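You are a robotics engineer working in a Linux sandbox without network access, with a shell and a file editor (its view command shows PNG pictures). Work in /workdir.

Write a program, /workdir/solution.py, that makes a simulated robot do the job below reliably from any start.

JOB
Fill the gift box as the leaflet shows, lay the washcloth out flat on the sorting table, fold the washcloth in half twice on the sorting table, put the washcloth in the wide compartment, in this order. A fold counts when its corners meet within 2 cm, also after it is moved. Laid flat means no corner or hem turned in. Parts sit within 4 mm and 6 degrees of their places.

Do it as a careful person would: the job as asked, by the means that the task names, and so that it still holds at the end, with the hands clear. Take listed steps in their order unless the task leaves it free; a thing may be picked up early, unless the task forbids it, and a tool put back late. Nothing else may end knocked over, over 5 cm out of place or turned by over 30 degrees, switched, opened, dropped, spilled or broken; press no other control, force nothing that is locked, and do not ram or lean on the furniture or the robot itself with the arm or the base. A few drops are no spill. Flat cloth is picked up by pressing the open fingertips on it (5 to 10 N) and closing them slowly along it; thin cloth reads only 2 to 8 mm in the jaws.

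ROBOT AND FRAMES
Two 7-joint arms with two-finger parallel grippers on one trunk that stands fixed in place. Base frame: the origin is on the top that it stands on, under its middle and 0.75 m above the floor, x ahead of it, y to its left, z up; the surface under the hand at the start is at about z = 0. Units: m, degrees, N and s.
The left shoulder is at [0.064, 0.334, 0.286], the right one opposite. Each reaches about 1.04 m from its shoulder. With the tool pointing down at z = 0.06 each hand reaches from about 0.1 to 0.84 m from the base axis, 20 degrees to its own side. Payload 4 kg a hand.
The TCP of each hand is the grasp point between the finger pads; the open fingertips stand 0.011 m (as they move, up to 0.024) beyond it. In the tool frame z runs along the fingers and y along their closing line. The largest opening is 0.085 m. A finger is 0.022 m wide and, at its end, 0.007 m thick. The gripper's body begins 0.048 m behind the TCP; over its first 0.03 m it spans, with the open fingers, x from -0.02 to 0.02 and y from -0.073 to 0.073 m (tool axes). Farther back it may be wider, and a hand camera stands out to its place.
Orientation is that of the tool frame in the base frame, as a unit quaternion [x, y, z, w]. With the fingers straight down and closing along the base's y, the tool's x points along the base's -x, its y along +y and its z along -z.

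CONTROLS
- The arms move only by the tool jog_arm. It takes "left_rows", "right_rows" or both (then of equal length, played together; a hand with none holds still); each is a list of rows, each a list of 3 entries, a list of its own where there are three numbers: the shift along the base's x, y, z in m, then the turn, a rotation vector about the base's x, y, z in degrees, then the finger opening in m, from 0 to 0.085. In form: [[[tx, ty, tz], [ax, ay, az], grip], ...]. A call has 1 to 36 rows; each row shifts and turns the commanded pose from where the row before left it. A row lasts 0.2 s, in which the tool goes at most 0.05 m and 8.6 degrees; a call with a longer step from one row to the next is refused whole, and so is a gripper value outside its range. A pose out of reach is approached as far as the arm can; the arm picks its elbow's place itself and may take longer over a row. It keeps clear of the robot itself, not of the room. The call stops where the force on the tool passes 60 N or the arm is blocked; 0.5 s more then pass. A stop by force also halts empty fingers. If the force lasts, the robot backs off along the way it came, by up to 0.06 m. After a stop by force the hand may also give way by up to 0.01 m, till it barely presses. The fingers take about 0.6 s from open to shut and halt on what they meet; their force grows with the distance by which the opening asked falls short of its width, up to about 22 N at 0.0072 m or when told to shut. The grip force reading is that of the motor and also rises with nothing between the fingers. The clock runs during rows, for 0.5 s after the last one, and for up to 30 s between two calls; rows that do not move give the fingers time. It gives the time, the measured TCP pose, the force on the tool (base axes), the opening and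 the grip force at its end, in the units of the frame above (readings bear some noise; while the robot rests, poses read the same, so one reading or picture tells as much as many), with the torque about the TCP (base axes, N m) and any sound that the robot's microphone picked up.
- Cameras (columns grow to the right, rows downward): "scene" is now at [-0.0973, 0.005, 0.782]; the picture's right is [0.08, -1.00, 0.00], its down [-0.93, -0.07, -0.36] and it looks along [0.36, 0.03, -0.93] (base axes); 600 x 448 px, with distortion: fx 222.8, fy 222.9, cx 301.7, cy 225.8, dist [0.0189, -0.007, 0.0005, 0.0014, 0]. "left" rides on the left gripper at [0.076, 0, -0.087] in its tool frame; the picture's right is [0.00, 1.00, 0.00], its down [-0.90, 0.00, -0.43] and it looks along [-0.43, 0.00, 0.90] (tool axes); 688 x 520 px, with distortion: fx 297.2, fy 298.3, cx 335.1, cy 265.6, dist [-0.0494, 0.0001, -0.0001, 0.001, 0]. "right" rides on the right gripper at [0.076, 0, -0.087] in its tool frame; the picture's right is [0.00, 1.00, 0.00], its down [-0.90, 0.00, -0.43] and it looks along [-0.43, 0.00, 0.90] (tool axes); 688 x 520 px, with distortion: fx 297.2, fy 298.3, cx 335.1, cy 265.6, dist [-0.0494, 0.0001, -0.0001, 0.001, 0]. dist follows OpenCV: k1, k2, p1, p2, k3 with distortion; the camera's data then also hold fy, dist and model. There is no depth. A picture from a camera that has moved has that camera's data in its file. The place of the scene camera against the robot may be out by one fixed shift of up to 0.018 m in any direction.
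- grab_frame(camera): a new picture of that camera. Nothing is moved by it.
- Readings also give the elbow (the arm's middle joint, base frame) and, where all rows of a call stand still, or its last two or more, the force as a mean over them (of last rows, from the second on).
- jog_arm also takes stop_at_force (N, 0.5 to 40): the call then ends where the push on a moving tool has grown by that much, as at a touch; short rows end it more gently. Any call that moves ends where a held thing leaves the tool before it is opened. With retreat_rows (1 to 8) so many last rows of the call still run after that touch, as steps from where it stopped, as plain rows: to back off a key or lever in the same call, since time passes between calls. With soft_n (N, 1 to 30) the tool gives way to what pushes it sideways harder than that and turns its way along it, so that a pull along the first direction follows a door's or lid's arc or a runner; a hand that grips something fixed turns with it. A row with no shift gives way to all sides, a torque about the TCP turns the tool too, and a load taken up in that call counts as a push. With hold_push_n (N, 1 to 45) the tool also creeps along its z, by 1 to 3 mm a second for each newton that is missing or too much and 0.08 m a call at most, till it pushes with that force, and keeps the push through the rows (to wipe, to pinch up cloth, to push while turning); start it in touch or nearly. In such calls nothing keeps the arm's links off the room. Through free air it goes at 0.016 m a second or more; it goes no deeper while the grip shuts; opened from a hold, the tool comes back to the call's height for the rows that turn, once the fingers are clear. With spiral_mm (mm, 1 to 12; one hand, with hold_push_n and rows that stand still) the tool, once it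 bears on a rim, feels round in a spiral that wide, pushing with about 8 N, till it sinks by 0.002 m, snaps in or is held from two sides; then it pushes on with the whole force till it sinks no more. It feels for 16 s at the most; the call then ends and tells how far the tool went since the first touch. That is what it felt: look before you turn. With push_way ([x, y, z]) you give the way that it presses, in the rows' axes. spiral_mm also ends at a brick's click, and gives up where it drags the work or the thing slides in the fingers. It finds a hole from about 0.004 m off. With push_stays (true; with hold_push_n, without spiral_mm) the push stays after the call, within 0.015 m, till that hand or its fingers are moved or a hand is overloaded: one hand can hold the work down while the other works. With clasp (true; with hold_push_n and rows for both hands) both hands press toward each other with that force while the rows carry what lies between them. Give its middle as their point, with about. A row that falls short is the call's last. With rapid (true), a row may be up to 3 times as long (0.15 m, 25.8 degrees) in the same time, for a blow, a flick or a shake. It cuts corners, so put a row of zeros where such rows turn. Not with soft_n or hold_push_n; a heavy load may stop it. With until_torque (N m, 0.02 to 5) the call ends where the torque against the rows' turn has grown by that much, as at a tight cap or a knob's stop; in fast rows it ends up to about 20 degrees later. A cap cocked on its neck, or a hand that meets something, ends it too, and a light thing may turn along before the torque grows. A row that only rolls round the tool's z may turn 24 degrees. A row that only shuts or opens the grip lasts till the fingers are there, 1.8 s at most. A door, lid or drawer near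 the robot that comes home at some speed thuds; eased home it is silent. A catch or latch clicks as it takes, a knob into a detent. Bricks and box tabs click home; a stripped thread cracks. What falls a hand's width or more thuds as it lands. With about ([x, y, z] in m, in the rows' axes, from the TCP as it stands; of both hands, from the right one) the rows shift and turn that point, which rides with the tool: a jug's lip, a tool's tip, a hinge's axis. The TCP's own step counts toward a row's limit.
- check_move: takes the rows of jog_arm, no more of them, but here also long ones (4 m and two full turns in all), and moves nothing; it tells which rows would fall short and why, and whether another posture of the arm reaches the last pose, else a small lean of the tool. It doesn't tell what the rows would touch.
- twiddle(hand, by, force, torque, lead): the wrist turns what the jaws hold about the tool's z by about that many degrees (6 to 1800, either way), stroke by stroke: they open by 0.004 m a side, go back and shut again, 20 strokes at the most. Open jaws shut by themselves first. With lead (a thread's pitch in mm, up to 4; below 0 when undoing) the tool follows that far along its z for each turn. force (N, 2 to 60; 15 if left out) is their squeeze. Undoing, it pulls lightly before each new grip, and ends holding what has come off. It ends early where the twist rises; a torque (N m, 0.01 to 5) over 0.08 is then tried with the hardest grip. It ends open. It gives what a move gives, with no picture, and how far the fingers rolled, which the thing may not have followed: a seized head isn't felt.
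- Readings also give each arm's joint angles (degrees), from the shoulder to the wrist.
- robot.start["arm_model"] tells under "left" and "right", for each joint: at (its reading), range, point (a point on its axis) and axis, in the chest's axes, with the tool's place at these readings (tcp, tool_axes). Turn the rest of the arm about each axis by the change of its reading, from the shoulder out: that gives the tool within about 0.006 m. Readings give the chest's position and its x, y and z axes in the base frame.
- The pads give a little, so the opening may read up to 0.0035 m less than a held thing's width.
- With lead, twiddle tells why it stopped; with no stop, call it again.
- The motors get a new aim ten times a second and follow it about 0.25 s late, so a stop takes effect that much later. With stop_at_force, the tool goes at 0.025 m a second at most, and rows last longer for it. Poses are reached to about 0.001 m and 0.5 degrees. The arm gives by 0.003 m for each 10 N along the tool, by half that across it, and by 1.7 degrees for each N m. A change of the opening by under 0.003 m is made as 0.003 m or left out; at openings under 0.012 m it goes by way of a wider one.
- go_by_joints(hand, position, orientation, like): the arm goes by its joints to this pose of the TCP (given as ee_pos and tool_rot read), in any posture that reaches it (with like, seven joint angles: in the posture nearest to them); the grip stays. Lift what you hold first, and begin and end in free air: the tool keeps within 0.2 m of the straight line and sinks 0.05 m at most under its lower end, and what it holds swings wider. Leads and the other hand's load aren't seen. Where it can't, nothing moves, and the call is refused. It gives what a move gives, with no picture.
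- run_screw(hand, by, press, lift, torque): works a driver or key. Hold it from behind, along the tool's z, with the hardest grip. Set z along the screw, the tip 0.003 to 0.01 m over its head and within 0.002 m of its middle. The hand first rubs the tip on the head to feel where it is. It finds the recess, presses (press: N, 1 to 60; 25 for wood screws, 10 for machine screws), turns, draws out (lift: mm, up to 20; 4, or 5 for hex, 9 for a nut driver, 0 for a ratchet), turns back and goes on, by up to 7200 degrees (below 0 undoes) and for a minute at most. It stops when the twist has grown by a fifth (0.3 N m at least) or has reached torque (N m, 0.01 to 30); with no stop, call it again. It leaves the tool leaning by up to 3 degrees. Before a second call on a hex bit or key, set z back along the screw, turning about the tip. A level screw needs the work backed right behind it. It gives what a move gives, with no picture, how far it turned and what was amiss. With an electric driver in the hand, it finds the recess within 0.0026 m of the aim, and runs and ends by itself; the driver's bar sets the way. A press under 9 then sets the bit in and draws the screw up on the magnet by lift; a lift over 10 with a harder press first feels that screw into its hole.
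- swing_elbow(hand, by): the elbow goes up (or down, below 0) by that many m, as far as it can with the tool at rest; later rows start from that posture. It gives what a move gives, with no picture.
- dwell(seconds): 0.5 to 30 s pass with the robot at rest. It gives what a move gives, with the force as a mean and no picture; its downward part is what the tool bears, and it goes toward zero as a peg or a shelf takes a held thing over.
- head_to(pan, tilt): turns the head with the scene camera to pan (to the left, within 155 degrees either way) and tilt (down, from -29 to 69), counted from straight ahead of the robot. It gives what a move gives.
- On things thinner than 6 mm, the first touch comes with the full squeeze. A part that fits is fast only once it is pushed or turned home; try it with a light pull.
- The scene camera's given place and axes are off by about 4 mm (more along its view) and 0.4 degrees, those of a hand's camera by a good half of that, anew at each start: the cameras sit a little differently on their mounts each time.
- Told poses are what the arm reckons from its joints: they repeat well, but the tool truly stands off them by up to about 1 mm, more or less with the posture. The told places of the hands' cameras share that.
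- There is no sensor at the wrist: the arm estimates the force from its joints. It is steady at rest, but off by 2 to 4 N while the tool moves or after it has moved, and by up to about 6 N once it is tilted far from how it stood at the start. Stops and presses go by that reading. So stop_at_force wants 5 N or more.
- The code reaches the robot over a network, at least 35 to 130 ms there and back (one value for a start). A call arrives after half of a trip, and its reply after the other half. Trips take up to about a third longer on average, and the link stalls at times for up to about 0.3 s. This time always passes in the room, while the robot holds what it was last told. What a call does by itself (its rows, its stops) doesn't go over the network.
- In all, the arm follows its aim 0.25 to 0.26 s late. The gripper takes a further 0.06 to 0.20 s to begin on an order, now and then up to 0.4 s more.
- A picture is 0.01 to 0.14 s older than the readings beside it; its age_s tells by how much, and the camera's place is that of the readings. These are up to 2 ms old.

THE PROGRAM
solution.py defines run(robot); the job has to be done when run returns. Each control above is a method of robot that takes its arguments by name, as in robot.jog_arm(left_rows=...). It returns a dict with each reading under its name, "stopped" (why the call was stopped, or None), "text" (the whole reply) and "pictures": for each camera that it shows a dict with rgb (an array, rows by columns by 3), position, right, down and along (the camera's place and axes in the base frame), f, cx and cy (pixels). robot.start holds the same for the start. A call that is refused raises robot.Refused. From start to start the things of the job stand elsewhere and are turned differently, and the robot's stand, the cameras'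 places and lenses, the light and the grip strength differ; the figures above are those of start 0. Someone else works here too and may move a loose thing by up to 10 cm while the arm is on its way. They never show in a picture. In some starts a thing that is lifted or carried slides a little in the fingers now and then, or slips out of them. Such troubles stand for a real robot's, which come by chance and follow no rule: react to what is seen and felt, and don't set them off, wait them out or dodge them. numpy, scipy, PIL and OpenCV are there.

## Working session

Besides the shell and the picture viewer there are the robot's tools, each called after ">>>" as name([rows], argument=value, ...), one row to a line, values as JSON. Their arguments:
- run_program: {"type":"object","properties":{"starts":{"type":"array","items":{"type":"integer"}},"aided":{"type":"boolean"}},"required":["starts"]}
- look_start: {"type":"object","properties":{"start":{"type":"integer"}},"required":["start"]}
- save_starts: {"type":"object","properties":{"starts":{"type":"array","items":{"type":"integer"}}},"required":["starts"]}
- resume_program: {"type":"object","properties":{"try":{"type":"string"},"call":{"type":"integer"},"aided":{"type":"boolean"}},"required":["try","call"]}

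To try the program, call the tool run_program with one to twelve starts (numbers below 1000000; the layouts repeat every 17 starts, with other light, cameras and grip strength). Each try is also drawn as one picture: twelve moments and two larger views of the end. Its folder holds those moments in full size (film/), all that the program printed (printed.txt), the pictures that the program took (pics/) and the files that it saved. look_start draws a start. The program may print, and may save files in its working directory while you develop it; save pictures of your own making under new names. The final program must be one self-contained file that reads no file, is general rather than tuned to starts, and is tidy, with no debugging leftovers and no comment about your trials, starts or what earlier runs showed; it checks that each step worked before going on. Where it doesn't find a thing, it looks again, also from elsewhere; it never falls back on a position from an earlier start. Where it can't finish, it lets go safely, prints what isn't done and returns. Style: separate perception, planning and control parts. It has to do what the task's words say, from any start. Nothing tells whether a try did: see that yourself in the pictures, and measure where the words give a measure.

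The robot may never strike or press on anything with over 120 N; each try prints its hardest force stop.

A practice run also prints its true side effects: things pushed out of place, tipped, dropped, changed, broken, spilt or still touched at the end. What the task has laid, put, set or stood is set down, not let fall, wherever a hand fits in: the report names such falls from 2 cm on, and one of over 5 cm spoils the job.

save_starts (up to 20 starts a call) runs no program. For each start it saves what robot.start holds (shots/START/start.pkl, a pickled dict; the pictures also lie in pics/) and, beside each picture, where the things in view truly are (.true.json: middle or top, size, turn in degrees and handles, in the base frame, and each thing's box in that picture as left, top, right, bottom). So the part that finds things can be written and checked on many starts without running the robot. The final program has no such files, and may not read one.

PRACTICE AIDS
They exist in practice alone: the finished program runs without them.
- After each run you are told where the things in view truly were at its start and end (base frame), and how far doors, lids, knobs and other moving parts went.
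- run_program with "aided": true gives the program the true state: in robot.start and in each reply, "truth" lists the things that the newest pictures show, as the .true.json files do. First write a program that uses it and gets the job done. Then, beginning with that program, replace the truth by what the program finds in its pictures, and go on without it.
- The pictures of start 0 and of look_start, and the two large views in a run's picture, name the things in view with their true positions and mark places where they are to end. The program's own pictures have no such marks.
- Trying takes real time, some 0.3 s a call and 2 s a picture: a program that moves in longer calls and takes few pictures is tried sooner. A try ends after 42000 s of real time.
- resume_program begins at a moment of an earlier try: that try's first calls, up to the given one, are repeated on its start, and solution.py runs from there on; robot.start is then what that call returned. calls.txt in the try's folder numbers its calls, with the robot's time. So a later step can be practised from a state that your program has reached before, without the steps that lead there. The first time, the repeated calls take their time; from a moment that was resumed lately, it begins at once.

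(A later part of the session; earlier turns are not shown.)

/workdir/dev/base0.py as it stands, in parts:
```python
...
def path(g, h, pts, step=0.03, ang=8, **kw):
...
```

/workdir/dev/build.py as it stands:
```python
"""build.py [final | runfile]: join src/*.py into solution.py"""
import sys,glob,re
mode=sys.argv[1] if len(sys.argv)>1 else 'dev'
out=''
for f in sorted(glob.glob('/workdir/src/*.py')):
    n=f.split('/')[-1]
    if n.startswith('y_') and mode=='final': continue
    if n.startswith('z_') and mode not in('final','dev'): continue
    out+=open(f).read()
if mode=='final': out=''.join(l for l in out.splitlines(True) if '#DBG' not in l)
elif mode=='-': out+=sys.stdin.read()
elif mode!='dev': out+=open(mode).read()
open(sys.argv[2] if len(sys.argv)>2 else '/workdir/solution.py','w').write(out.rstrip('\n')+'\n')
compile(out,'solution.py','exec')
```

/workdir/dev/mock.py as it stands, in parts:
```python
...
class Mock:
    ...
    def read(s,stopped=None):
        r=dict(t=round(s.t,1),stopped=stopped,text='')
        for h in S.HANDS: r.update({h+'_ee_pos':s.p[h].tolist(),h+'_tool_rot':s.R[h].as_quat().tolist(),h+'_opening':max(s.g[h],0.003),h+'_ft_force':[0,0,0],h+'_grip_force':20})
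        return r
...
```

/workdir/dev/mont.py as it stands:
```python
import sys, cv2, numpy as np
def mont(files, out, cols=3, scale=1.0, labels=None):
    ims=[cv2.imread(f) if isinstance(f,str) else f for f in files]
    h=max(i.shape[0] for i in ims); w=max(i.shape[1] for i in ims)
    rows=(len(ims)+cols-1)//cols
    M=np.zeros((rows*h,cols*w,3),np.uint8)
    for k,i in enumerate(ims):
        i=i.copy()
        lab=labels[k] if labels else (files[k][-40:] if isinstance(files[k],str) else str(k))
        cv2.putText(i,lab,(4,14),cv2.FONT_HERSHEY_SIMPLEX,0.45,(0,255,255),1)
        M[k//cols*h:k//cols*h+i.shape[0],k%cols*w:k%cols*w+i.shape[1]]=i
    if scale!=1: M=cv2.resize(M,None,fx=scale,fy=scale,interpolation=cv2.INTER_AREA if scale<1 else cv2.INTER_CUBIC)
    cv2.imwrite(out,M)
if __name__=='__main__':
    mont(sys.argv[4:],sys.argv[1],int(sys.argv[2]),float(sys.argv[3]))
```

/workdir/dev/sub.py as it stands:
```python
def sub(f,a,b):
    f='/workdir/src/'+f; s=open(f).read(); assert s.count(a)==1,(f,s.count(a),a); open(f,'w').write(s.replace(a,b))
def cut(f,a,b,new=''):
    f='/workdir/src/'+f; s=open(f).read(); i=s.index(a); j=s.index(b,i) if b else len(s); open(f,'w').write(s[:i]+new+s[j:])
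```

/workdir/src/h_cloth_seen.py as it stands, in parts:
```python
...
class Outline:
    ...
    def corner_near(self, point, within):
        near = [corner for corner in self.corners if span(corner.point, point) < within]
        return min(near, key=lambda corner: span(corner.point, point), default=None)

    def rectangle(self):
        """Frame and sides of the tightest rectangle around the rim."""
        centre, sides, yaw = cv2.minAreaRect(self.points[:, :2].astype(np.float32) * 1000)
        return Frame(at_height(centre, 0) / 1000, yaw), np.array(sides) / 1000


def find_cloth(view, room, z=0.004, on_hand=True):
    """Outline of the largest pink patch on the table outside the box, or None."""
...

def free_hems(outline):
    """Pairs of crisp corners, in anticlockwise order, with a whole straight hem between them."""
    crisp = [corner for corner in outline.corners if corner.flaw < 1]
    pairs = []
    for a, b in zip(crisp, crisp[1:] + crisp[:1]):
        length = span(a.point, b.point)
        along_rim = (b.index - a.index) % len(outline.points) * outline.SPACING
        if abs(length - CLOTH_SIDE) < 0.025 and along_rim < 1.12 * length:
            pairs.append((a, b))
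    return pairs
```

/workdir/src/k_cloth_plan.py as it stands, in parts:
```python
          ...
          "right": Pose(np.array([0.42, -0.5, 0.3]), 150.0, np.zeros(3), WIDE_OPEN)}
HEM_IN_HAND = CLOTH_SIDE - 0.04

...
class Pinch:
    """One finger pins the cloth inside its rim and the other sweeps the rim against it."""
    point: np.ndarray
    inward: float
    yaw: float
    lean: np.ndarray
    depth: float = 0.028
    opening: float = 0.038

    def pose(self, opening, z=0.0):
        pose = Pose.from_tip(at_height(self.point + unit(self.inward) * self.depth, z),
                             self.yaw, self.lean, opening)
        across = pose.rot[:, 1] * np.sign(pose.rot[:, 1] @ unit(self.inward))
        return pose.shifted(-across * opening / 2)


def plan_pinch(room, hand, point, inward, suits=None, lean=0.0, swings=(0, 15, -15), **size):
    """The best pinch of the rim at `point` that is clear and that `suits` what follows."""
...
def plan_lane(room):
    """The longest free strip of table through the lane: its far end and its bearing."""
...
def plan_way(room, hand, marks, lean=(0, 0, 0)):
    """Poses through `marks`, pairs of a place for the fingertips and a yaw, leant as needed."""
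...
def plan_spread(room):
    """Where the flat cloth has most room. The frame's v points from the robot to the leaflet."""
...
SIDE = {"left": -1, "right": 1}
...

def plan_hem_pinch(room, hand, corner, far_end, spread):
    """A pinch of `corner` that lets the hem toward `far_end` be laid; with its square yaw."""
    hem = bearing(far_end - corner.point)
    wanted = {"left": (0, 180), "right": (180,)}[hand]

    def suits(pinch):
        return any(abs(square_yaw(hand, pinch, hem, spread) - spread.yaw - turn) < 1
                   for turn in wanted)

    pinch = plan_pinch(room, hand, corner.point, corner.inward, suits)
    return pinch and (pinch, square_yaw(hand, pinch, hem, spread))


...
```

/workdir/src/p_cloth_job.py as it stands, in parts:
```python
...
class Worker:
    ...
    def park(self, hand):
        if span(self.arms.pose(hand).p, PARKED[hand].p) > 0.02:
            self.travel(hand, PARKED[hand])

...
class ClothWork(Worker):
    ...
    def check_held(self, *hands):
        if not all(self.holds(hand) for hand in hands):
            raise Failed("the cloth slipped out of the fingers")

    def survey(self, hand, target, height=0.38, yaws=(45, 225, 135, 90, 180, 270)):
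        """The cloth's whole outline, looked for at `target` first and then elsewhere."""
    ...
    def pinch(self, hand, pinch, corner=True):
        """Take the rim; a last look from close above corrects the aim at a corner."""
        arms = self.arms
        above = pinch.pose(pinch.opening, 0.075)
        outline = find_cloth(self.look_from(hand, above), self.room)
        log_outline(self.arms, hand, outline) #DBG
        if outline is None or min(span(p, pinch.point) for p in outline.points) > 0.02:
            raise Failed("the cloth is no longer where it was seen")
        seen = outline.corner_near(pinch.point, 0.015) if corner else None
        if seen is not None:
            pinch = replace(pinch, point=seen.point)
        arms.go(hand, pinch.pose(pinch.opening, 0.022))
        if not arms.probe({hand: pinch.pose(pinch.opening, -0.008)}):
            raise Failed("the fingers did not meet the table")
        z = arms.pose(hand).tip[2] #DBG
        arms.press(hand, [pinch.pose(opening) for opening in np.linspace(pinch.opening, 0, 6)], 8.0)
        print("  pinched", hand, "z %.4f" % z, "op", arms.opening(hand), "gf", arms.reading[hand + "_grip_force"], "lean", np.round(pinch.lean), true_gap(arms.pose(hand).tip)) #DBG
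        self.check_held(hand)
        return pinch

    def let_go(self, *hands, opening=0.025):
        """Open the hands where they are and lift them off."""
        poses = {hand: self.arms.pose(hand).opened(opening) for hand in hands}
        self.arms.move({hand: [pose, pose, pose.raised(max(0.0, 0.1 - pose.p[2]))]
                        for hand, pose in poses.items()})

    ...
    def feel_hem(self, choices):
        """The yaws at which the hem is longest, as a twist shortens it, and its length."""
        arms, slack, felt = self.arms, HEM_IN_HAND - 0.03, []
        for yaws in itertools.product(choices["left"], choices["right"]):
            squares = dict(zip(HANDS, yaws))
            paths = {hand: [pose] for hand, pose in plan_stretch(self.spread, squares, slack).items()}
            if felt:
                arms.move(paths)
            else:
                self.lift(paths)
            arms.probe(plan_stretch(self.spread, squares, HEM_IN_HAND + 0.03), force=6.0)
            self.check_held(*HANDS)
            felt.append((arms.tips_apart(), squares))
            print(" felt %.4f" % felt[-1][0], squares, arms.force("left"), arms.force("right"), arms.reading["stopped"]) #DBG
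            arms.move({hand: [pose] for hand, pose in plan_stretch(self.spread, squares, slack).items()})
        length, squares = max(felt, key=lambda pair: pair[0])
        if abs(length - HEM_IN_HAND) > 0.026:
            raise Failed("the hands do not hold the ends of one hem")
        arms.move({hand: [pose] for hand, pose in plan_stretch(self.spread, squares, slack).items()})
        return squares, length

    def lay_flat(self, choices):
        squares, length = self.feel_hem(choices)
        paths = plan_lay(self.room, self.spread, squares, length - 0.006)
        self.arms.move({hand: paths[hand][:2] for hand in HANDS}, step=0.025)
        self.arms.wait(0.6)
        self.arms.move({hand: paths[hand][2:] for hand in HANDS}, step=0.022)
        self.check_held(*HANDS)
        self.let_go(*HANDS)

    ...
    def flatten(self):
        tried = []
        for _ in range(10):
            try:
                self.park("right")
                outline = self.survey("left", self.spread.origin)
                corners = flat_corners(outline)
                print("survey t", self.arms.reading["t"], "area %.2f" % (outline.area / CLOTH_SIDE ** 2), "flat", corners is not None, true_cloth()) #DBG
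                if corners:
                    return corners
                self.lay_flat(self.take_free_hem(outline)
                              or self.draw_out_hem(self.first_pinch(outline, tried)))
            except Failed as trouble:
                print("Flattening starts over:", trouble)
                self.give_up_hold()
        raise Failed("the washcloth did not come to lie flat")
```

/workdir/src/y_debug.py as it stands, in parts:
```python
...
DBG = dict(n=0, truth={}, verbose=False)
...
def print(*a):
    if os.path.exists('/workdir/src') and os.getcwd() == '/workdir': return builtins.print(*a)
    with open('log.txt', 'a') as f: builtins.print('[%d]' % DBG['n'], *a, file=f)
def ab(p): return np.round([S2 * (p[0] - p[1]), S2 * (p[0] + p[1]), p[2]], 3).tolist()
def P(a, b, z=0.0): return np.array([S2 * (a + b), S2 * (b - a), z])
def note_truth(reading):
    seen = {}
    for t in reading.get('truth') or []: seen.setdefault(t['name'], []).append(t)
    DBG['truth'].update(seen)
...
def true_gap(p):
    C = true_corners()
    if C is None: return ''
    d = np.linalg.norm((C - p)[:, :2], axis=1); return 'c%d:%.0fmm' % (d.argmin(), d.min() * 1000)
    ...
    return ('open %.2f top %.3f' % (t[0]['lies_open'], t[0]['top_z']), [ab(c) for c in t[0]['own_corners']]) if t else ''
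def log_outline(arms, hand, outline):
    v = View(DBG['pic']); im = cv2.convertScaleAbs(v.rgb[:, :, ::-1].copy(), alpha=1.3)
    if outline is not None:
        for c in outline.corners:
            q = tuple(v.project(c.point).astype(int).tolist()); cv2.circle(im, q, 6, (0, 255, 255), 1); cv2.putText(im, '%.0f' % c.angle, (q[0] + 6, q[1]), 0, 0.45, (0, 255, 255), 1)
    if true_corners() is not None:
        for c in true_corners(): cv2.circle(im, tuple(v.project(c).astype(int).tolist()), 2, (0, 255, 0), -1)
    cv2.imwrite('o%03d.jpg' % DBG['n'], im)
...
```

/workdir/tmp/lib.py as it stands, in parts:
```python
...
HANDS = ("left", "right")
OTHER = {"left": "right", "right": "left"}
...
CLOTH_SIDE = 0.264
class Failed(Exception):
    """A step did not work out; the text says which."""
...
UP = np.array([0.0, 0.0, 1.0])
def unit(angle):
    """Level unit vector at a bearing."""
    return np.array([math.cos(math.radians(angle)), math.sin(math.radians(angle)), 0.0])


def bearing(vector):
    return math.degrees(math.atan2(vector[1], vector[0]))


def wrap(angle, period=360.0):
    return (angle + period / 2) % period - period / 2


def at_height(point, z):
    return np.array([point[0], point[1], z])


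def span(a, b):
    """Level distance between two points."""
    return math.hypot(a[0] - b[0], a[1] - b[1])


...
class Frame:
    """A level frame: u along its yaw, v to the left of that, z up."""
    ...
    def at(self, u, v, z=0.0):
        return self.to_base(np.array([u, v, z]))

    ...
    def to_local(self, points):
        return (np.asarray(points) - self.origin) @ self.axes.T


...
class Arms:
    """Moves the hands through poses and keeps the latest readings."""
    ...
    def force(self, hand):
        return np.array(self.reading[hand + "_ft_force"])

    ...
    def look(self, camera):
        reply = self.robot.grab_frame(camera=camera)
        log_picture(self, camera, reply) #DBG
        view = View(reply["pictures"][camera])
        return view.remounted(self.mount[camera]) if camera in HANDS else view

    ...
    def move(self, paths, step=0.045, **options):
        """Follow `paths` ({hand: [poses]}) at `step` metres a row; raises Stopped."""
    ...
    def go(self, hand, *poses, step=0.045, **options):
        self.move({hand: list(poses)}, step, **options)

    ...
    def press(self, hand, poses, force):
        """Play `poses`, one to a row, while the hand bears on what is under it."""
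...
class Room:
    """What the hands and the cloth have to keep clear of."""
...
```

>>> run_program(starts=[0,3], aided=true)

```text
start 0: the program ran to its end; ended at 165 s after 81 calls; force stops 0; side effects: none; picture: runs/034_start0/film.png
truly, at the start (base frame, m): long strip middle [0.566, -0.481, 0.028], turned -45.0 degrees; short strip middle [0.495, -0.552, 0.028], turned -45.0 degrees; short strip middle [0.53, -0.516, 0.028], turned -45.0 degrees; pink jar middle [0.453, -0.598, 0.04], turned -7.0 degrees; yellow jar middle [0.417, -0.744, 0.037], turned 25.0 degrees; green jar middle [0.4, -0.544, 0.04], turned -32.0 degrees; purple jar middle [0.346, -0.598, 0.04], turned -107.0 degrees; orange jar middle [0.539, -0.68, 0.037], turned 95.0 degrees; blue jar middle [0.4, -0.651, 0.04], turned -82.0 degrees; washcloth middle [0.089, -0.157, 0.021], its own corners [[0.121, -0.195, 0.003], [0.082, -0.085, 0.005], [0.023, -0.172, 0.03], [0.092, -0.267, 0.003]], 28% lying open; sorting table top [0.362, -0.189, 0.0], turned -45.0 degrees; wide compartment top [0.365, -0.381, 0.01], turned -45.0 degrees; gift leaflet middle [0.389, -0.051, 0.133], turned -35.0 degrees; gift board middle [0.407, -0.499, 0.01], turned -45.0 degrees; gift box middle [0.327, -0.419, 0.031], turned -45.0 degrees; teal t-shirt middle [0.606, -0.788, 0.037], its own corners (two of the hem, then the upper outer ends) [[0.662, -0.845, 0.002], [0.602, -0.801, 0.001], [0.638, -0.688, 0.001], [0.586, -0.885, 0.001]], the middle of its top edge [0.556, -0.72, 0.005], 19% lying open
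truly, at the end (base frame, m): long strip middle [0.566, -0.481, 0.028], turned -45.0 degrees; short strip middle [0.495, -0.552, 0.028], turned -45.0 degrees; short strip middle [0.53, -0.516, 0.028], turned -45.0 degrees; pink jar middle [0.453, -0.598, 0.04], turned -7.0 degrees; yellow jar middle [0.417, -0.744, 0.037], turned 25.0 degrees; green jar middle [0.4, -0.544, 0.04], turned -32.0 degrees; purple jar middle [0.346, -0.598, 0.04], turned -107.0 degrees; orange jar middle [0.539, -0.68, 0.037], turned 95.0 degrees; blue jar middle [0.4, -0.651, 0.04], turned -82.0 degrees; washcloth middle [0.167, -0.162, 0.003], its own corners [[0.158, 0.024, 0.003], [-0.018, -0.17, 0.007], [0.178, -0.351, 0.003], [0.35, -0.15, 0.012]], 100% lying open; sorting table top [0.362, -0.189, 0.0], turned -45.0 degrees; wide compartment top [0.365, -0.381, 0.01], turned -45.0 degrees; gift board middle [0.407, -0.499, 0.01], turned -45.0 degrees; gift box middle [0.327, -0.419, 0.031], turned -45.0 degrees; gift leaflet middle [0.411, -0.028, 0.133], turned -39.0 degrees; teal t-shirt middle [0.606, -0.788, 0.037], its own corners (two of the hem, then the upper outer ends) [[0.662, -0.845, 0.002], [0.602, -0.801, 0.001], [0.638, -0.688, 0.001], [0.586, -0.885, 0.001]], the middle of its top edge [0.556, -0.72, 0.005], 19% lying open

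start 3: the program ran to its end; ended at 276 s after 163 calls; force stops 0; side effects: none; picture: runs/034_start3/film.png
truly, at the start (base frame, m): long strip middle [0.495, -0.481, 0.028], turned -45.0 degrees; short strip middle [0.424, -0.551, 0.028], turned -45.0 degrees; short strip middle [0.46, -0.516, 0.028], turned -45.0 degrees; pink jar middle [0.383, -0.597, 0.04], turned -7.0 degrees; yellow jar middle [0.367, -0.757, 0.038], turned -60.0 degrees; green jar middle [0.33, -0.544, 0.04], turned -32.0 degrees; purple jar middle [0.276, -0.598, 0.04], turned -107.0 degrees; orange jar middle [0.436, -0.65, 0.04], turned 18.0 degrees; blue jar middle [0.329, -0.651, 0.04], turned -82.0 degrees; washcloth middle [-0.035, -0.178, 0.021], its own corners [[0.001, -0.212, 0.003], [-0.044, -0.108, 0.005], [-0.097, -0.195, 0.03], [-0.029, -0.287, 0.003]], 28% lying open; sorting table top [0.292, -0.189, 0.0], turned -45.0 degrees; wide compartment top [0.295, -0.381, 0.01], turned -45.0 degrees; gift leaflet middle [0.433, -0.083, 0.133], turned -54.0 degrees; teal t-shirt middle [0.536, -0.788, 0.037], its own corners (two of the hem, then the upper outer ends) [[0.592, -0.845, 0.002], [0.532, -0.801, 0.001], [0.567, -0.688, 0.001], [0.515, -0.885, 0.001]], the middle of its top edge [0.486, -0.72, 0.005], 19% lying open; gift board middle [0.336, -0.498, 0.01], turned -45.0 degrees; gift box middle [0.257, -0.419, 0.031], turned -45.0 degrees
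truly, at the end (base frame, m): long strip middle [0.495, -0.481, 0.028], turned -45.0 degrees; short strip middle [0.424, -0.551, 0.028], turned -45.0 degrees; short strip middle [0.46, -0.516, 0.028], turned -45.0 degrees; pink jar middle [0.383, -0.597, 0.04], turned -7.0 degrees; yellow jar middle [0.367, -0.757, 0.038], turned -60.0 degrees; green jar middle [0.33, -0.544, 0.04], turned -32.0 degrees; purple jar middle [0.276, -0.598, 0.04], turned -107.0 degrees; orange jar middle [0.436, -0.65, 0.04], turned 18.0 degrees; blue jar middle [0.329, -0.651, 0.04], turned -82.0 degrees; washcloth middle [0.161, -0.164, 0.003], its own corners [[0.163, 0.021, 0.009], [0.346, -0.165, 0.003], [0.165, -0.35, 0.003], [-0.028, -0.163, 0.004]], 98% lying open; sorting table top [0.292, -0.189, 0.0], turned -45.0 degrees; wide compartment top [0.295, -0.381, 0.01], turned -45.0 degrees; gift board middle [0.336, -0.498, 0.01], turned -45.0 degrees; gift box middle [0.257, -0.419, 0.031], turned -45.0 degrees; gift leaflet middle [0.442, -0.076, 0.133], turned -54.0 degrees; teal t-shirt middle [0.536, -0.788, 0.037], its own corners (two of the hem, then the upper outer ends) [[0.592, -0.845, 0.002], [0.532, -0.801, 0.001], [0.567, -0.688, 0.001], [0.515, -0.885, 0.001]], the middle of its top edge [0.486, -0.72, 0.005], 19% lying open
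```

```bash
cd /workdir; for s in 0 3; do cat runs/034_start$s/log.txt | cut -c1-240; done
```

```text
[1] lane [0.361, 0.106, 0.0] -6 spread [0.231, 0.005, 0.0] 3.0
[2] survey t 15.9 area 0.29 flat False ('open 0.28 top 0.062', [[0.223, -0.052, 0.003], [0.118, -0.002, 0.005], [0.138, -0.105, 0.03], [0.254, -0.124, 0.003]])
[3]   pinched left z 0.0084 op 0.0072 gf 2.9 lean [0. 0. 0.] c2:31mm
[4]  trail length 0.280 held c2:33mm end c0:27mm flaw 0.3
[5]   pinched left z 0.0126 op 0.0036 gf 22.0 lean [ 0. -0.  0.] c0:23mm
[6]  trail length 0.326 held c0:27mm end c2:2mm flaw 0.4
[7]   pinched right z 0.0049 op 0.0029 gf 21.0 lean [-0.  0.  0.] c2:25mm
[8]    apex [0.246, 0.075, 0.004] len 0.226 ang 87 flaw 0.2 c3:3mm
[9]   pinched right z 0.0039 op 0.0036 gf 22.0 lean [-2. -2.  0.] c3:26mm
[9]  felt 0.2431 {'left': 138.0, 'right': 137.99999999999997} [ 1.1  1.4 -1.4] [ 1.3 -0.3 -0.9] stopped in row 2 (left hand): the force on the tool changed by as much as was asked; the commanded pose now lies on the row's line, as far along
[9]  felt 0.2099 {'left': -42.0, 'right': 137.99999999999997} [-2.   1.1 -0.3] [ 3.  -0.9  0.1] stopped in row 1 (left hand): the force on the tool changed by as much as was asked; the commanded pose now lies on the row's line, as far along
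[10] survey t 124.3 area 0.96 flat False ('open 0.93 top 0.034', [[0.086, 0.15, 0.003], [0.073, -0.08, 0.007], [0.337, -0.12, 0.003], [0.347, 0.144, 0.014]])
[11]   pinched left z 0.0055 op 0.0029 gf 21.7 lean [0. 0. 0.] c0:29mm
[12]   pinched right z 0.0044 op 0.0029 gf 21.8 lean [-0.  0.  0.] c3:23mm
[12]  felt 0.2426 {'left': -42.000000000000014, 'right': 138.0} [ 0.7 -1.6 -0.9] [-1.8  3.9 -0.7] stopped in row 2 (left hand): the force on the tool changed by as much as was asked; the commanded pose now lies on the row's line, as far alo
[13] survey t 164.9 area 1.04 flat True ('open 1.00 top 0.012', [[0.095, 0.129, 0.003], [0.107, -0.133, 0.007], [0.374, -0.122, 0.003], [0.354, 0.141, 0.012]])
[1] lane [0.349, 0.097, 0.0] -6 spread [0.234, -0.003, 0.0] 0.0
[3] survey t 18.9 area 0.29 flat False ('open 0.28 top 0.062', [[0.151, -0.149, 0.003], [0.045, -0.107, 0.005], [0.069, -0.206, 0.03], [0.182, -0.223, 0.003]])
[4]   pinched left z 0.0068 op 0.0072 gf 6.4 lean [0. 0. 0.] c2:28mm
[5]  trail length 0.280 held c2:31mm end c0:28mm flaw 0.4
[6]   pinched left z 0.0070 op 0.0032 gf 18.3 lean [ 0. -0.  0.] c0:18mm
[7]  trail length 0.323 held c0:25mm end c2:5mm flaw 0.6
[8]   pinched right z 0.0048 op 0.0024 gf 25.7 lean [ 0. -0.  0.] c2:29mm
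[9]    apex [0.263, 0.078, 0.004] len 0.242 ang 89 flaw 0.2 c3:2mm
[10]   pinched right z 0.0036 op 0.0035 gf 29.5 lean [-3. -2.  0.] c3:28mm
[10]  felt 0.2505 {'left': 135.0, 'right': 135.0} [ 2.6 -2.2  1. ] [-2.7  4.4 -0.1] None
[10]  felt 0.2524 {'left': -45.0, 'right': 135.0} [ 2.1 -2.7  0.2] [-3.1  4.9  0.8] None
[10] Flattening starts over: the hands do not hold the ends of one hem
[11] survey t 109.7 area 0.37 flat False ('open 0.35 top 0.039', [[0.108, 0.077, 0.027], [0.083, 0.041, 0.005], [0.341, -0.028, 0.003], [0.361, 0.037, 0.038]])
[12]   pinched left z 0.0107 op 0.0035 gf 26.0 lean [ 0. -0.  0.] c0:17mm
[13]   pinched right z 0.0081 op 0.0032 gf 29.6 lean [ 0. -0.  0.] c3:46mm
[13]  felt 0.2544 {'left': -44.999999999999986, 'right': 134.99999999999997} [-1.1  0.  -0.7] [ 0.7  1.1 -0.2] None
[13] Flattening starts over: the hands do not hold the ends of one hem
[14] survey t 139.1 area 0.55 flat False ('open 0.53 top 0.035', [[0.145, -0.087, 0.003], [0.091, 0.045, 0.008], [0.318, -0.017, 0.003], [0.355, -0.033, 0.007]])
[15]   pinched left z 0.0075 op 0.0 gf 5.8 lean [-0.  0.  0.] c2:110mm
[15] Flattening starts over: the cloth slipped out of the fingers
[16] survey t 150.9 area 0.56 flat False ('open 0.54 top 0.037', [[0.144, -0.086, 0.003], [0.094, 0.043, 0.01], [0.321, -0.017, 0.003], [0.359, -0.032, 0.007]])
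[17]   pinched left z 0.0044 op 0.0029 gf 29.9 lean [0. 0. 0.] c0:29mm
[18]  trail length 0.350 held c0:2mm end c2:3mm flaw 0.2
[19]   pinched right z 0.0048 op 0.0029 gf 29.8 lean [-0.  0.  0.] c2:28mm
[20]    apex [0.253, 0.083, 0.004] len 0.241 ang 120 flaw 1.6 c1:43mm
[21]   pinched right z 0.0057 op 0.0077 gf 3.8 lean [-2. -2.  0.] c1:15mm
[21]  felt 0.2515 {'left': 135.0, 'right': 135.0} [ 3.6 -3.  -0.4] [-2.6  4.6  0.1] None
[21]  felt 0.2358 {'left': -45.0, 'right': 135.0} [ 2.5 -2.1  1.3] [-2.9  4.1  0.8] stopped in row 2 (left hand): the force on the tool changed by as much as was asked; the commanded pose now lies on the row's line, as far along as the tool
[21] Flattening starts over: the hands do not hold the ends of one hem
[22] survey t 216.6 area 0.46 flat False ('open 0.46 top 0.030', [[0.099, 0.054, 0.008], [0.356, 0.091, 0.003], [0.388, 0.049, 0.021], [0.148, 0.066, 0.003]])
[23]   pinched left z 0.0052 op 0.0032 gf 6.5 lean [0. 0. 0.] c0:30mm
[24]   pinched right z 0.0089 op 0.0 gf 17.0 lean [ 0. -0.  0.] c1:27mm
[24] Flattening starts over: the cloth slipped out of the fingers
[25] survey t 239.4 area 0.47 flat False ('open 0.46 top 0.030', [[0.098, 0.045, 0.007], [0.352, 0.092, 0.003], [0.386, 0.047, 0.018], [0.147, 0.061, 0.003]])
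[26]   pinched left z 0.0049 op 0.0029 gf 25.9 lean [0. 0. 0.] c0:31mm
[27]   pinched right z 0.0074 op 0.0029 gf 28.6 lean [ 0. -0.  0.] c1:27mm
[27]  felt 0.2370 {'left': -45.0, 'right': 135.00000000000006} [ 1.7 -1.1 -1.5] [-2.2  3.3  0.5] stopped in row 2 (right hand): the force on the tool changed by as much as was asked; the commanded pose now lies on the row's line, as far alo
[28] survey t 276.0 area 1.02 flat True ('open 0.98 top 0.009', [[0.1, 0.13, 0.009], [0.361, 0.128, 0.003], [0.364, -0.131, 0.003], [0.095, -0.135, 0.004]])
```

```bash
cd /workdir && python3 - <<'E'
import sys; sys.path.insert(0,'dev')
from sub import *
sub('k_cloth_plan.py','HEM_IN_HAND = CLOTH_SIDE - 0.04','HEM_IN_HAND = CLOTH_SIDE - 0.021')
sub('p_cloth_job.py','HEM_IN_HAND - 0.03, []','HEM_IN_HAND - 0.04, []')
sub('p_cloth_job.py','HEM_IN_HAND + 0.03), force','HEM_IN_HAND + 0.04), force')
sub('p_cloth_job.py','> 0.026:','> 0.03:')
sub('p_cloth_job.py','length - 0.006)','min(length - 0.008, HEM_IN_HAND))')
sub('p_cloth_job.py',', arms.force("left"), arms.force("right"), arms.reading["stopped"]) #DBG',', bool(arms.reading["stopped"])) #DBG')
sub('p_cloth_job.py','''        arms.press(hand, [pinch.pose(opening) for opening in np.linspace(pinch.opening, 0, 6)], 8.0)''',
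'''        openings = [*np.linspace(pinch.opening, 0.38 * pinch.opening, 4), 0.0, 0.0]
        arms.press(hand, [pinch.pose(opening) for opening in openings], pinch.force)''')
sub('k_cloth_plan.py','''    opening: float = 0.038
''','''    opening: float = 0.038
    force: float = 8.0
''')
sub('k_cloth_plan.py','def plan_hem_pinch(room, hand, corner, far_end, spread):','def plan_hem_pinch(room, hand, corner, far_end, spread, either_way=True):')
sub('k_cloth_plan.py','''    wanted = {"left": (0, 180), "right": (180,)}[hand]''','''    wanted = (0, 180) if hand == "left" and either_way else (180,)''')
sub('h_cloth_seen.py','def free_hems(','''def cloth_frame(outline, near_yaw):
    """Frame and sides of the rectangle around the cloth, with its u near `near_yaw`."""
    frame, sides = outline.rectangle()
    yaw = near_yaw + wrap(frame.yaw - near_yaw, 90)
    return Frame(frame.origin, yaw), sides if abs(wrap(yaw - frame.yaw, 180)) < 45 else sides[::-1]


def free_hems(''')
open('src/k_cloth_plan.py','a').write('''FOLD_ARC = [(0.115, 0.125), (0.055, 0.072), (0.012, 0.03), (0.0, 0.0)]


def plan_fold_over(room, hand, target, back, yaws):
    """Poses that carry a held edge down to `target`, coming from the bearing `back`."""
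    marks = [(target + unit(back) * along + UP * above, np.interp(along, (0.02, 0.16), yaws[::-1]))
             for along, above in FOLD_ARC]
    return plan_way(room, hand, marks)


''')
s=open('src/p_cloth_job.py').read()
s=s.replace('''                if corners:
                    return corners
''','''                if corners:
                    return outline
''')
s=s.rstrip('\n')+'''

    def lower_corner(self, hand, expected):
        """The corner on the table near `expected`, seen by a hand that holds the cloth up."""
        for camera in (hand, OTHER[hand]):
            outline = find_cloth(self.arms.look(camera), self.room)
            log_outline(self.arms, camera, outline) #DBG
            near = [corner for corner in outline.corners if corner.flaw < 2
                    and span(corner.point, expected) < 0.06] if outline else []
            if near:
                corner = min(near, key=lambda corner: span(corner.point, expected))
                print("   lower", hand, ab(corner.point), "expected", ab(expected), "flaw %.1f" % corner.flaw, true_gap(corner.point)) #DBG
                return corner
        raise Failed("the corner to fold onto is not in sight")

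    def fold_first(self, outline, inset=0.012, z=0.016):
        """Both hands take the far hem, draw the cloth away from the robot and fold it toward it."""
        arms, room, half = self.arms, self.room, CLOTH_SIDE / 2
        cloth, _ = cloth_frame(outline, self.spread.yaw)
        far = {hand: outline.corner_near(cloth.at(side * half, half), 0.04)
               for hand, side in SIDE.items()}
        plans = {hand: plan_hem_pinch(room, hand, far[hand], far[OTHER[hand]].point, cloth, False)
                 for hand in HANDS}
        if not all(plans.values()):
            raise Failed("the far corners are out of reach")
        for hand, (pinch, _) in plans.items():
            self.pinch(hand, pinch)
        width, reach = HEM_IN_HAND - 0.008, self.spread.to_local(cloth.origin)[1]
        arms.move({hand: plan_way(room, hand, [
            (cloth.at(side * (width - 0.006) / 2, half - 0.015, 0.05), plans[hand][1] - 30 * side),
            (cloth.at(side * width / 2, 0.155 - reach, 0.14), plans[hand][1] + 15 * side)])
            for hand, side in SIDE.items()}, step=0.02)
        self.check_held(*HANDS)
        lower = {hand: self.lower_corner(hand, cloth.at(side * half, -0.02 - reach)).point
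                 for hand, side in SIDE.items()}
        hem = Frame(at_height((lower["left"] + lower["right"]) / 2, 0),
                    bearing(lower["right"] - lower["left"]))
        arms.move({hand: plan_fold_over(room, hand, hem.at(side * (half - inset), inset, z),
                                        hem.yaw + 90, (hem.yaw + 180 + 15 * side,
                                                       hem.yaw + 180 + 45 * side))
                   for hand, side in SIDE.items()}, step=0.02)
        self.check_held(*HANDS)
        print("  tips", [ab(arms.pose(h).tip) for h in HANDS]) #DBG
        self.let_go(*HANDS)

    def fold_second(self, outline, lean=14.0, inset=0.012, z=0.022, aside=0.04):
        """The left hand takes the end near the box, draws the cloth on and folds it back."""
        arms, room = self.arms, self.room
        strip, (length, width) = cloth_frame(outline, self.spread.yaw)
        pinch = plan_pinch(room, "left", strip.at(length / 2, aside - width / 2), strip.yaw + 180,
                           lambda pinch: abs(pinch.yaw - strip.yaw - 90) < 30, lean, (0,))
        if pinch is None:
            raise Failed("the end of the folded cloth is out of reach")
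        self.pinch("left", pinch, corner=False)
        arms.go("left", *plan_way(room, "left", [
            (strip.at(length / 2 - 0.02, aside - width / 2, 0.05), pinch.yaw),
            (strip.at(length / 2 + 0.02, aside - width / 2, 0.135), pinch.yaw)], pinch.lean), step=0.02)
        self.check_held("left")
        lower = self.lower_corner("left", strip.at(-0.04, -width / 2))
        edge = Frame(at_height(lower.point, 0), lower.inward - 45)
        print("  edge yaw", edge.yaw, strip.yaw) #DBG
        arms.go("left", *plan_fold_over(room, "left", edge.at(inset, aside, z), edge.yaw,
                                        (pinch.yaw, edge.yaw + 90)), step=0.02)
        self.check_held("left")
        print("  tip", ab(arms.pose("left").tip)) #DBG
        self.let_go("left", opening=0.03)


'''
open('src/p_cloth_job.py','w').write(s)
sub('y_debug.py','def log_outline','''def fold_report():
    t = DBG['truth']['washcloth'][0]; C = np.array([ab(c) for c in t['own_corners']])
    D = np.linalg.norm(C[:, None] - C[None], axis=2); H = np.linalg.norm((C[:, None] - C[None])[..., :2], axis=2); near = D < 0.1
    return 'gap3d %.3f xy %.3f top %.3f' % (D[near].max(), H[near].max(), t['top_z']), C.tolist()
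def log_outline''')
E
cat > tmp/pre.py <<'E'

def setup(robot, leaf=([0.411, -0.028, 0], -39), box=(0.528, -0.065)):
    arms = Arms(robot); room = Room(); note_truth(robot.start)
    room.leaflet = Frame(np.array(leaf[0]) - unit(leaf[1] + 90) * 0.0965, leaf[1]); room.box = Frame(P(*box), -45)
    w = ClothWork(arms, room); w.lane, w.spread = plan_lane(room), plan_spread(room)
    return arms, room, w
def view(w, target=None, height=0.27):
    w.park('right'); o = w.survey('left', w.spread.at(0, 0.05) if target is None else target, height, (135, 45, 225))
    print('  rect', np.round(cloth_frame(o, w.spread.yaw)[1], 4), fold_report()); return o
E
cat tmp/pre.py - > tmp/e6.py <<'E'
def run(robot):
    arms, room, w = setup(robot)
    try:
        o = w.survey('left', w.spread.origin)
        w.fold_first(o); o = view(w)
        w.fold_second(o); o = view(w, w.spread.at(0.03, 0.05), 0.22)
    except Failed as e: print('FAILED', e)
E
python3 dev/build.py tmp/e6.py
```

```text
(no output)
```

>>> resume_program(try="034_start0", call=81, aided=true)

```text
start 0: the program ran to its end; ended at 201 s after 22 calls; force stops 0; side effects: none; picture: runs/035_start0/film.png
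truly, at the start (base frame, m): long strip middle [0.566, -0.481, 0.028], turned -45.0 degrees; short strip middle [0.495, -0.552, 0.028], turned -45.0 degrees; short strip middle [0.53, -0.516, 0.028], turned -45.0 degrees; pink jar middle [0.453, -0.598, 0.04], turned -7.0 degrees; yellow jar middle [0.417, -0.744, 0.037], turned 25.0 degrees; green jar middle [0.4, -0.544, 0.04], turned -32.0 degrees; purple jar middle [0.346, -0.598, 0.04], turned -107.0 degrees; orange jar middle [0.539, -0.68, 0.037], turned 95.0 degrees; blue jar middle [0.4, -0.651, 0.04], turned -82.0 degrees; washcloth middle [0.089, -0.157, 0.021], its own corners [[0.121, -0.195, 0.003], [0.082, -0.085, 0.005], [0.023, -0.172, 0.03], [0.092, -0.267, 0.003]], 28% lying open; sorting table top [0.362, -0.189, 0.0], turned -45.0 degrees; wide compartment top [0.365, -0.381, 0.01], turned -45.0 degrees; gift leaflet middle [0.389, -0.051, 0.133], turned -35.0 degrees; gift board middle [0.407, -0.499, 0.01], turned -45.0 degrees; gift box middle [0.327, -0.419, 0.031], turned -45.0 degrees; teal t-shirt middle [0.606, -0.788, 0.037], its own corners (two of the hem, then the upper outer ends) [[0.662, -0.845, 0.002], [0.602, -0.801, 0.001], [0.638, -0.688, 0.001], [0.586, -0.885, 0.001]], the middle of its top edge [0.556, -0.72, 0.005], 19% lying open
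truly, at the end (base frame, m): long strip middle [0.566, -0.481, 0.028], turned -45.0 degrees; short strip middle [0.495, -0.552, 0.028], turned -45.0 degrees; short strip middle [0.53, -0.516, 0.028], turned -45.0 degrees; pink jar middle [0.453, -0.598, 0.04], turned -7.0 degrees; yellow jar middle [0.417, -0.744, 0.037], turned 25.0 degrees; green jar middle [0.4, -0.544, 0.04], turned -32.0 degrees; purple jar middle [0.346, -0.598, 0.04], turned -107.0 degrees; orange jar middle [0.539, -0.68, 0.037], turned 95.0 degrees; blue jar middle [0.4, -0.651, 0.04], turned -82.0 degrees; washcloth middle [0.213, -0.147, 0.007], its own corners [[0.067, -0.118, 0.013], [0.077, -0.099, 0.005], [0.274, -0.278, 0.003], [0.27, -0.28, 0.012]], 52% lying open; sorting table top [0.362, -0.189, 0.0], turned -45.0 degrees; wide compartment top [0.365, -0.381, 0.01], turned -45.0 degrees; gift leaflet middle [0.411, -0.028, 0.133], turned -39.0 degrees; gift board middle [0.407, -0.499, 0.01], turned -45.0 degrees; gift box middle [0.327, -0.419, 0.031], turned -45.0 degrees; teal t-shirt middle [0.606, -0.788, 0.037], its own corners (two of the hem, then the upper outer ends) [[0.662, -0.845, 0.002], [0.602, -0.801, 0.001], [0.638, -0.688, 0.001], [0.586, -0.885, 0.001]], the middle of its top edge [0.556, -0.72, 0.005], 19% lying open
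```

```bash
cd /workdir; cat runs/035_start0/log.txt | cut -c1-250; python3 dev/mont.py tmp/m.jpg 3 0.7 $(ls runs/035_start0/o*.jpg | tail -n +4)
```

```text
[2]   pinched left z 0.0056 op 0.0029 gf 22.0 lean [0. 0. 0.] c0:27mm
[3]   pinched right z 0.0045 op 0.0029 gf 21.9 lean [ 0. -0.  0.] c3:25mm
[4]    lower left [0.122, -0.026, 0.004] expected [0.105, -0.022, 0.0] flaw 0.2 c1:6mm
[5]    lower right [0.39, -0.0, 0.004] expected [0.368, -0.007, 0.0] flaw 0.5 c2:2mm
[5]   tips [[0.135, -0.013, 0.016], [0.374, 0.01, 0.016]]
[7]   rect [0.2832 0.1461] ('gap3d 0.023 xy 0.021 top 0.018', [[0.131, -0.036, 0.013], [0.124, -0.016, 0.005], [0.39, -0.003, 0.003], [0.389, -0.007, 0.012]])
[7] FAILED the end of the folded cloth is out of reach
```

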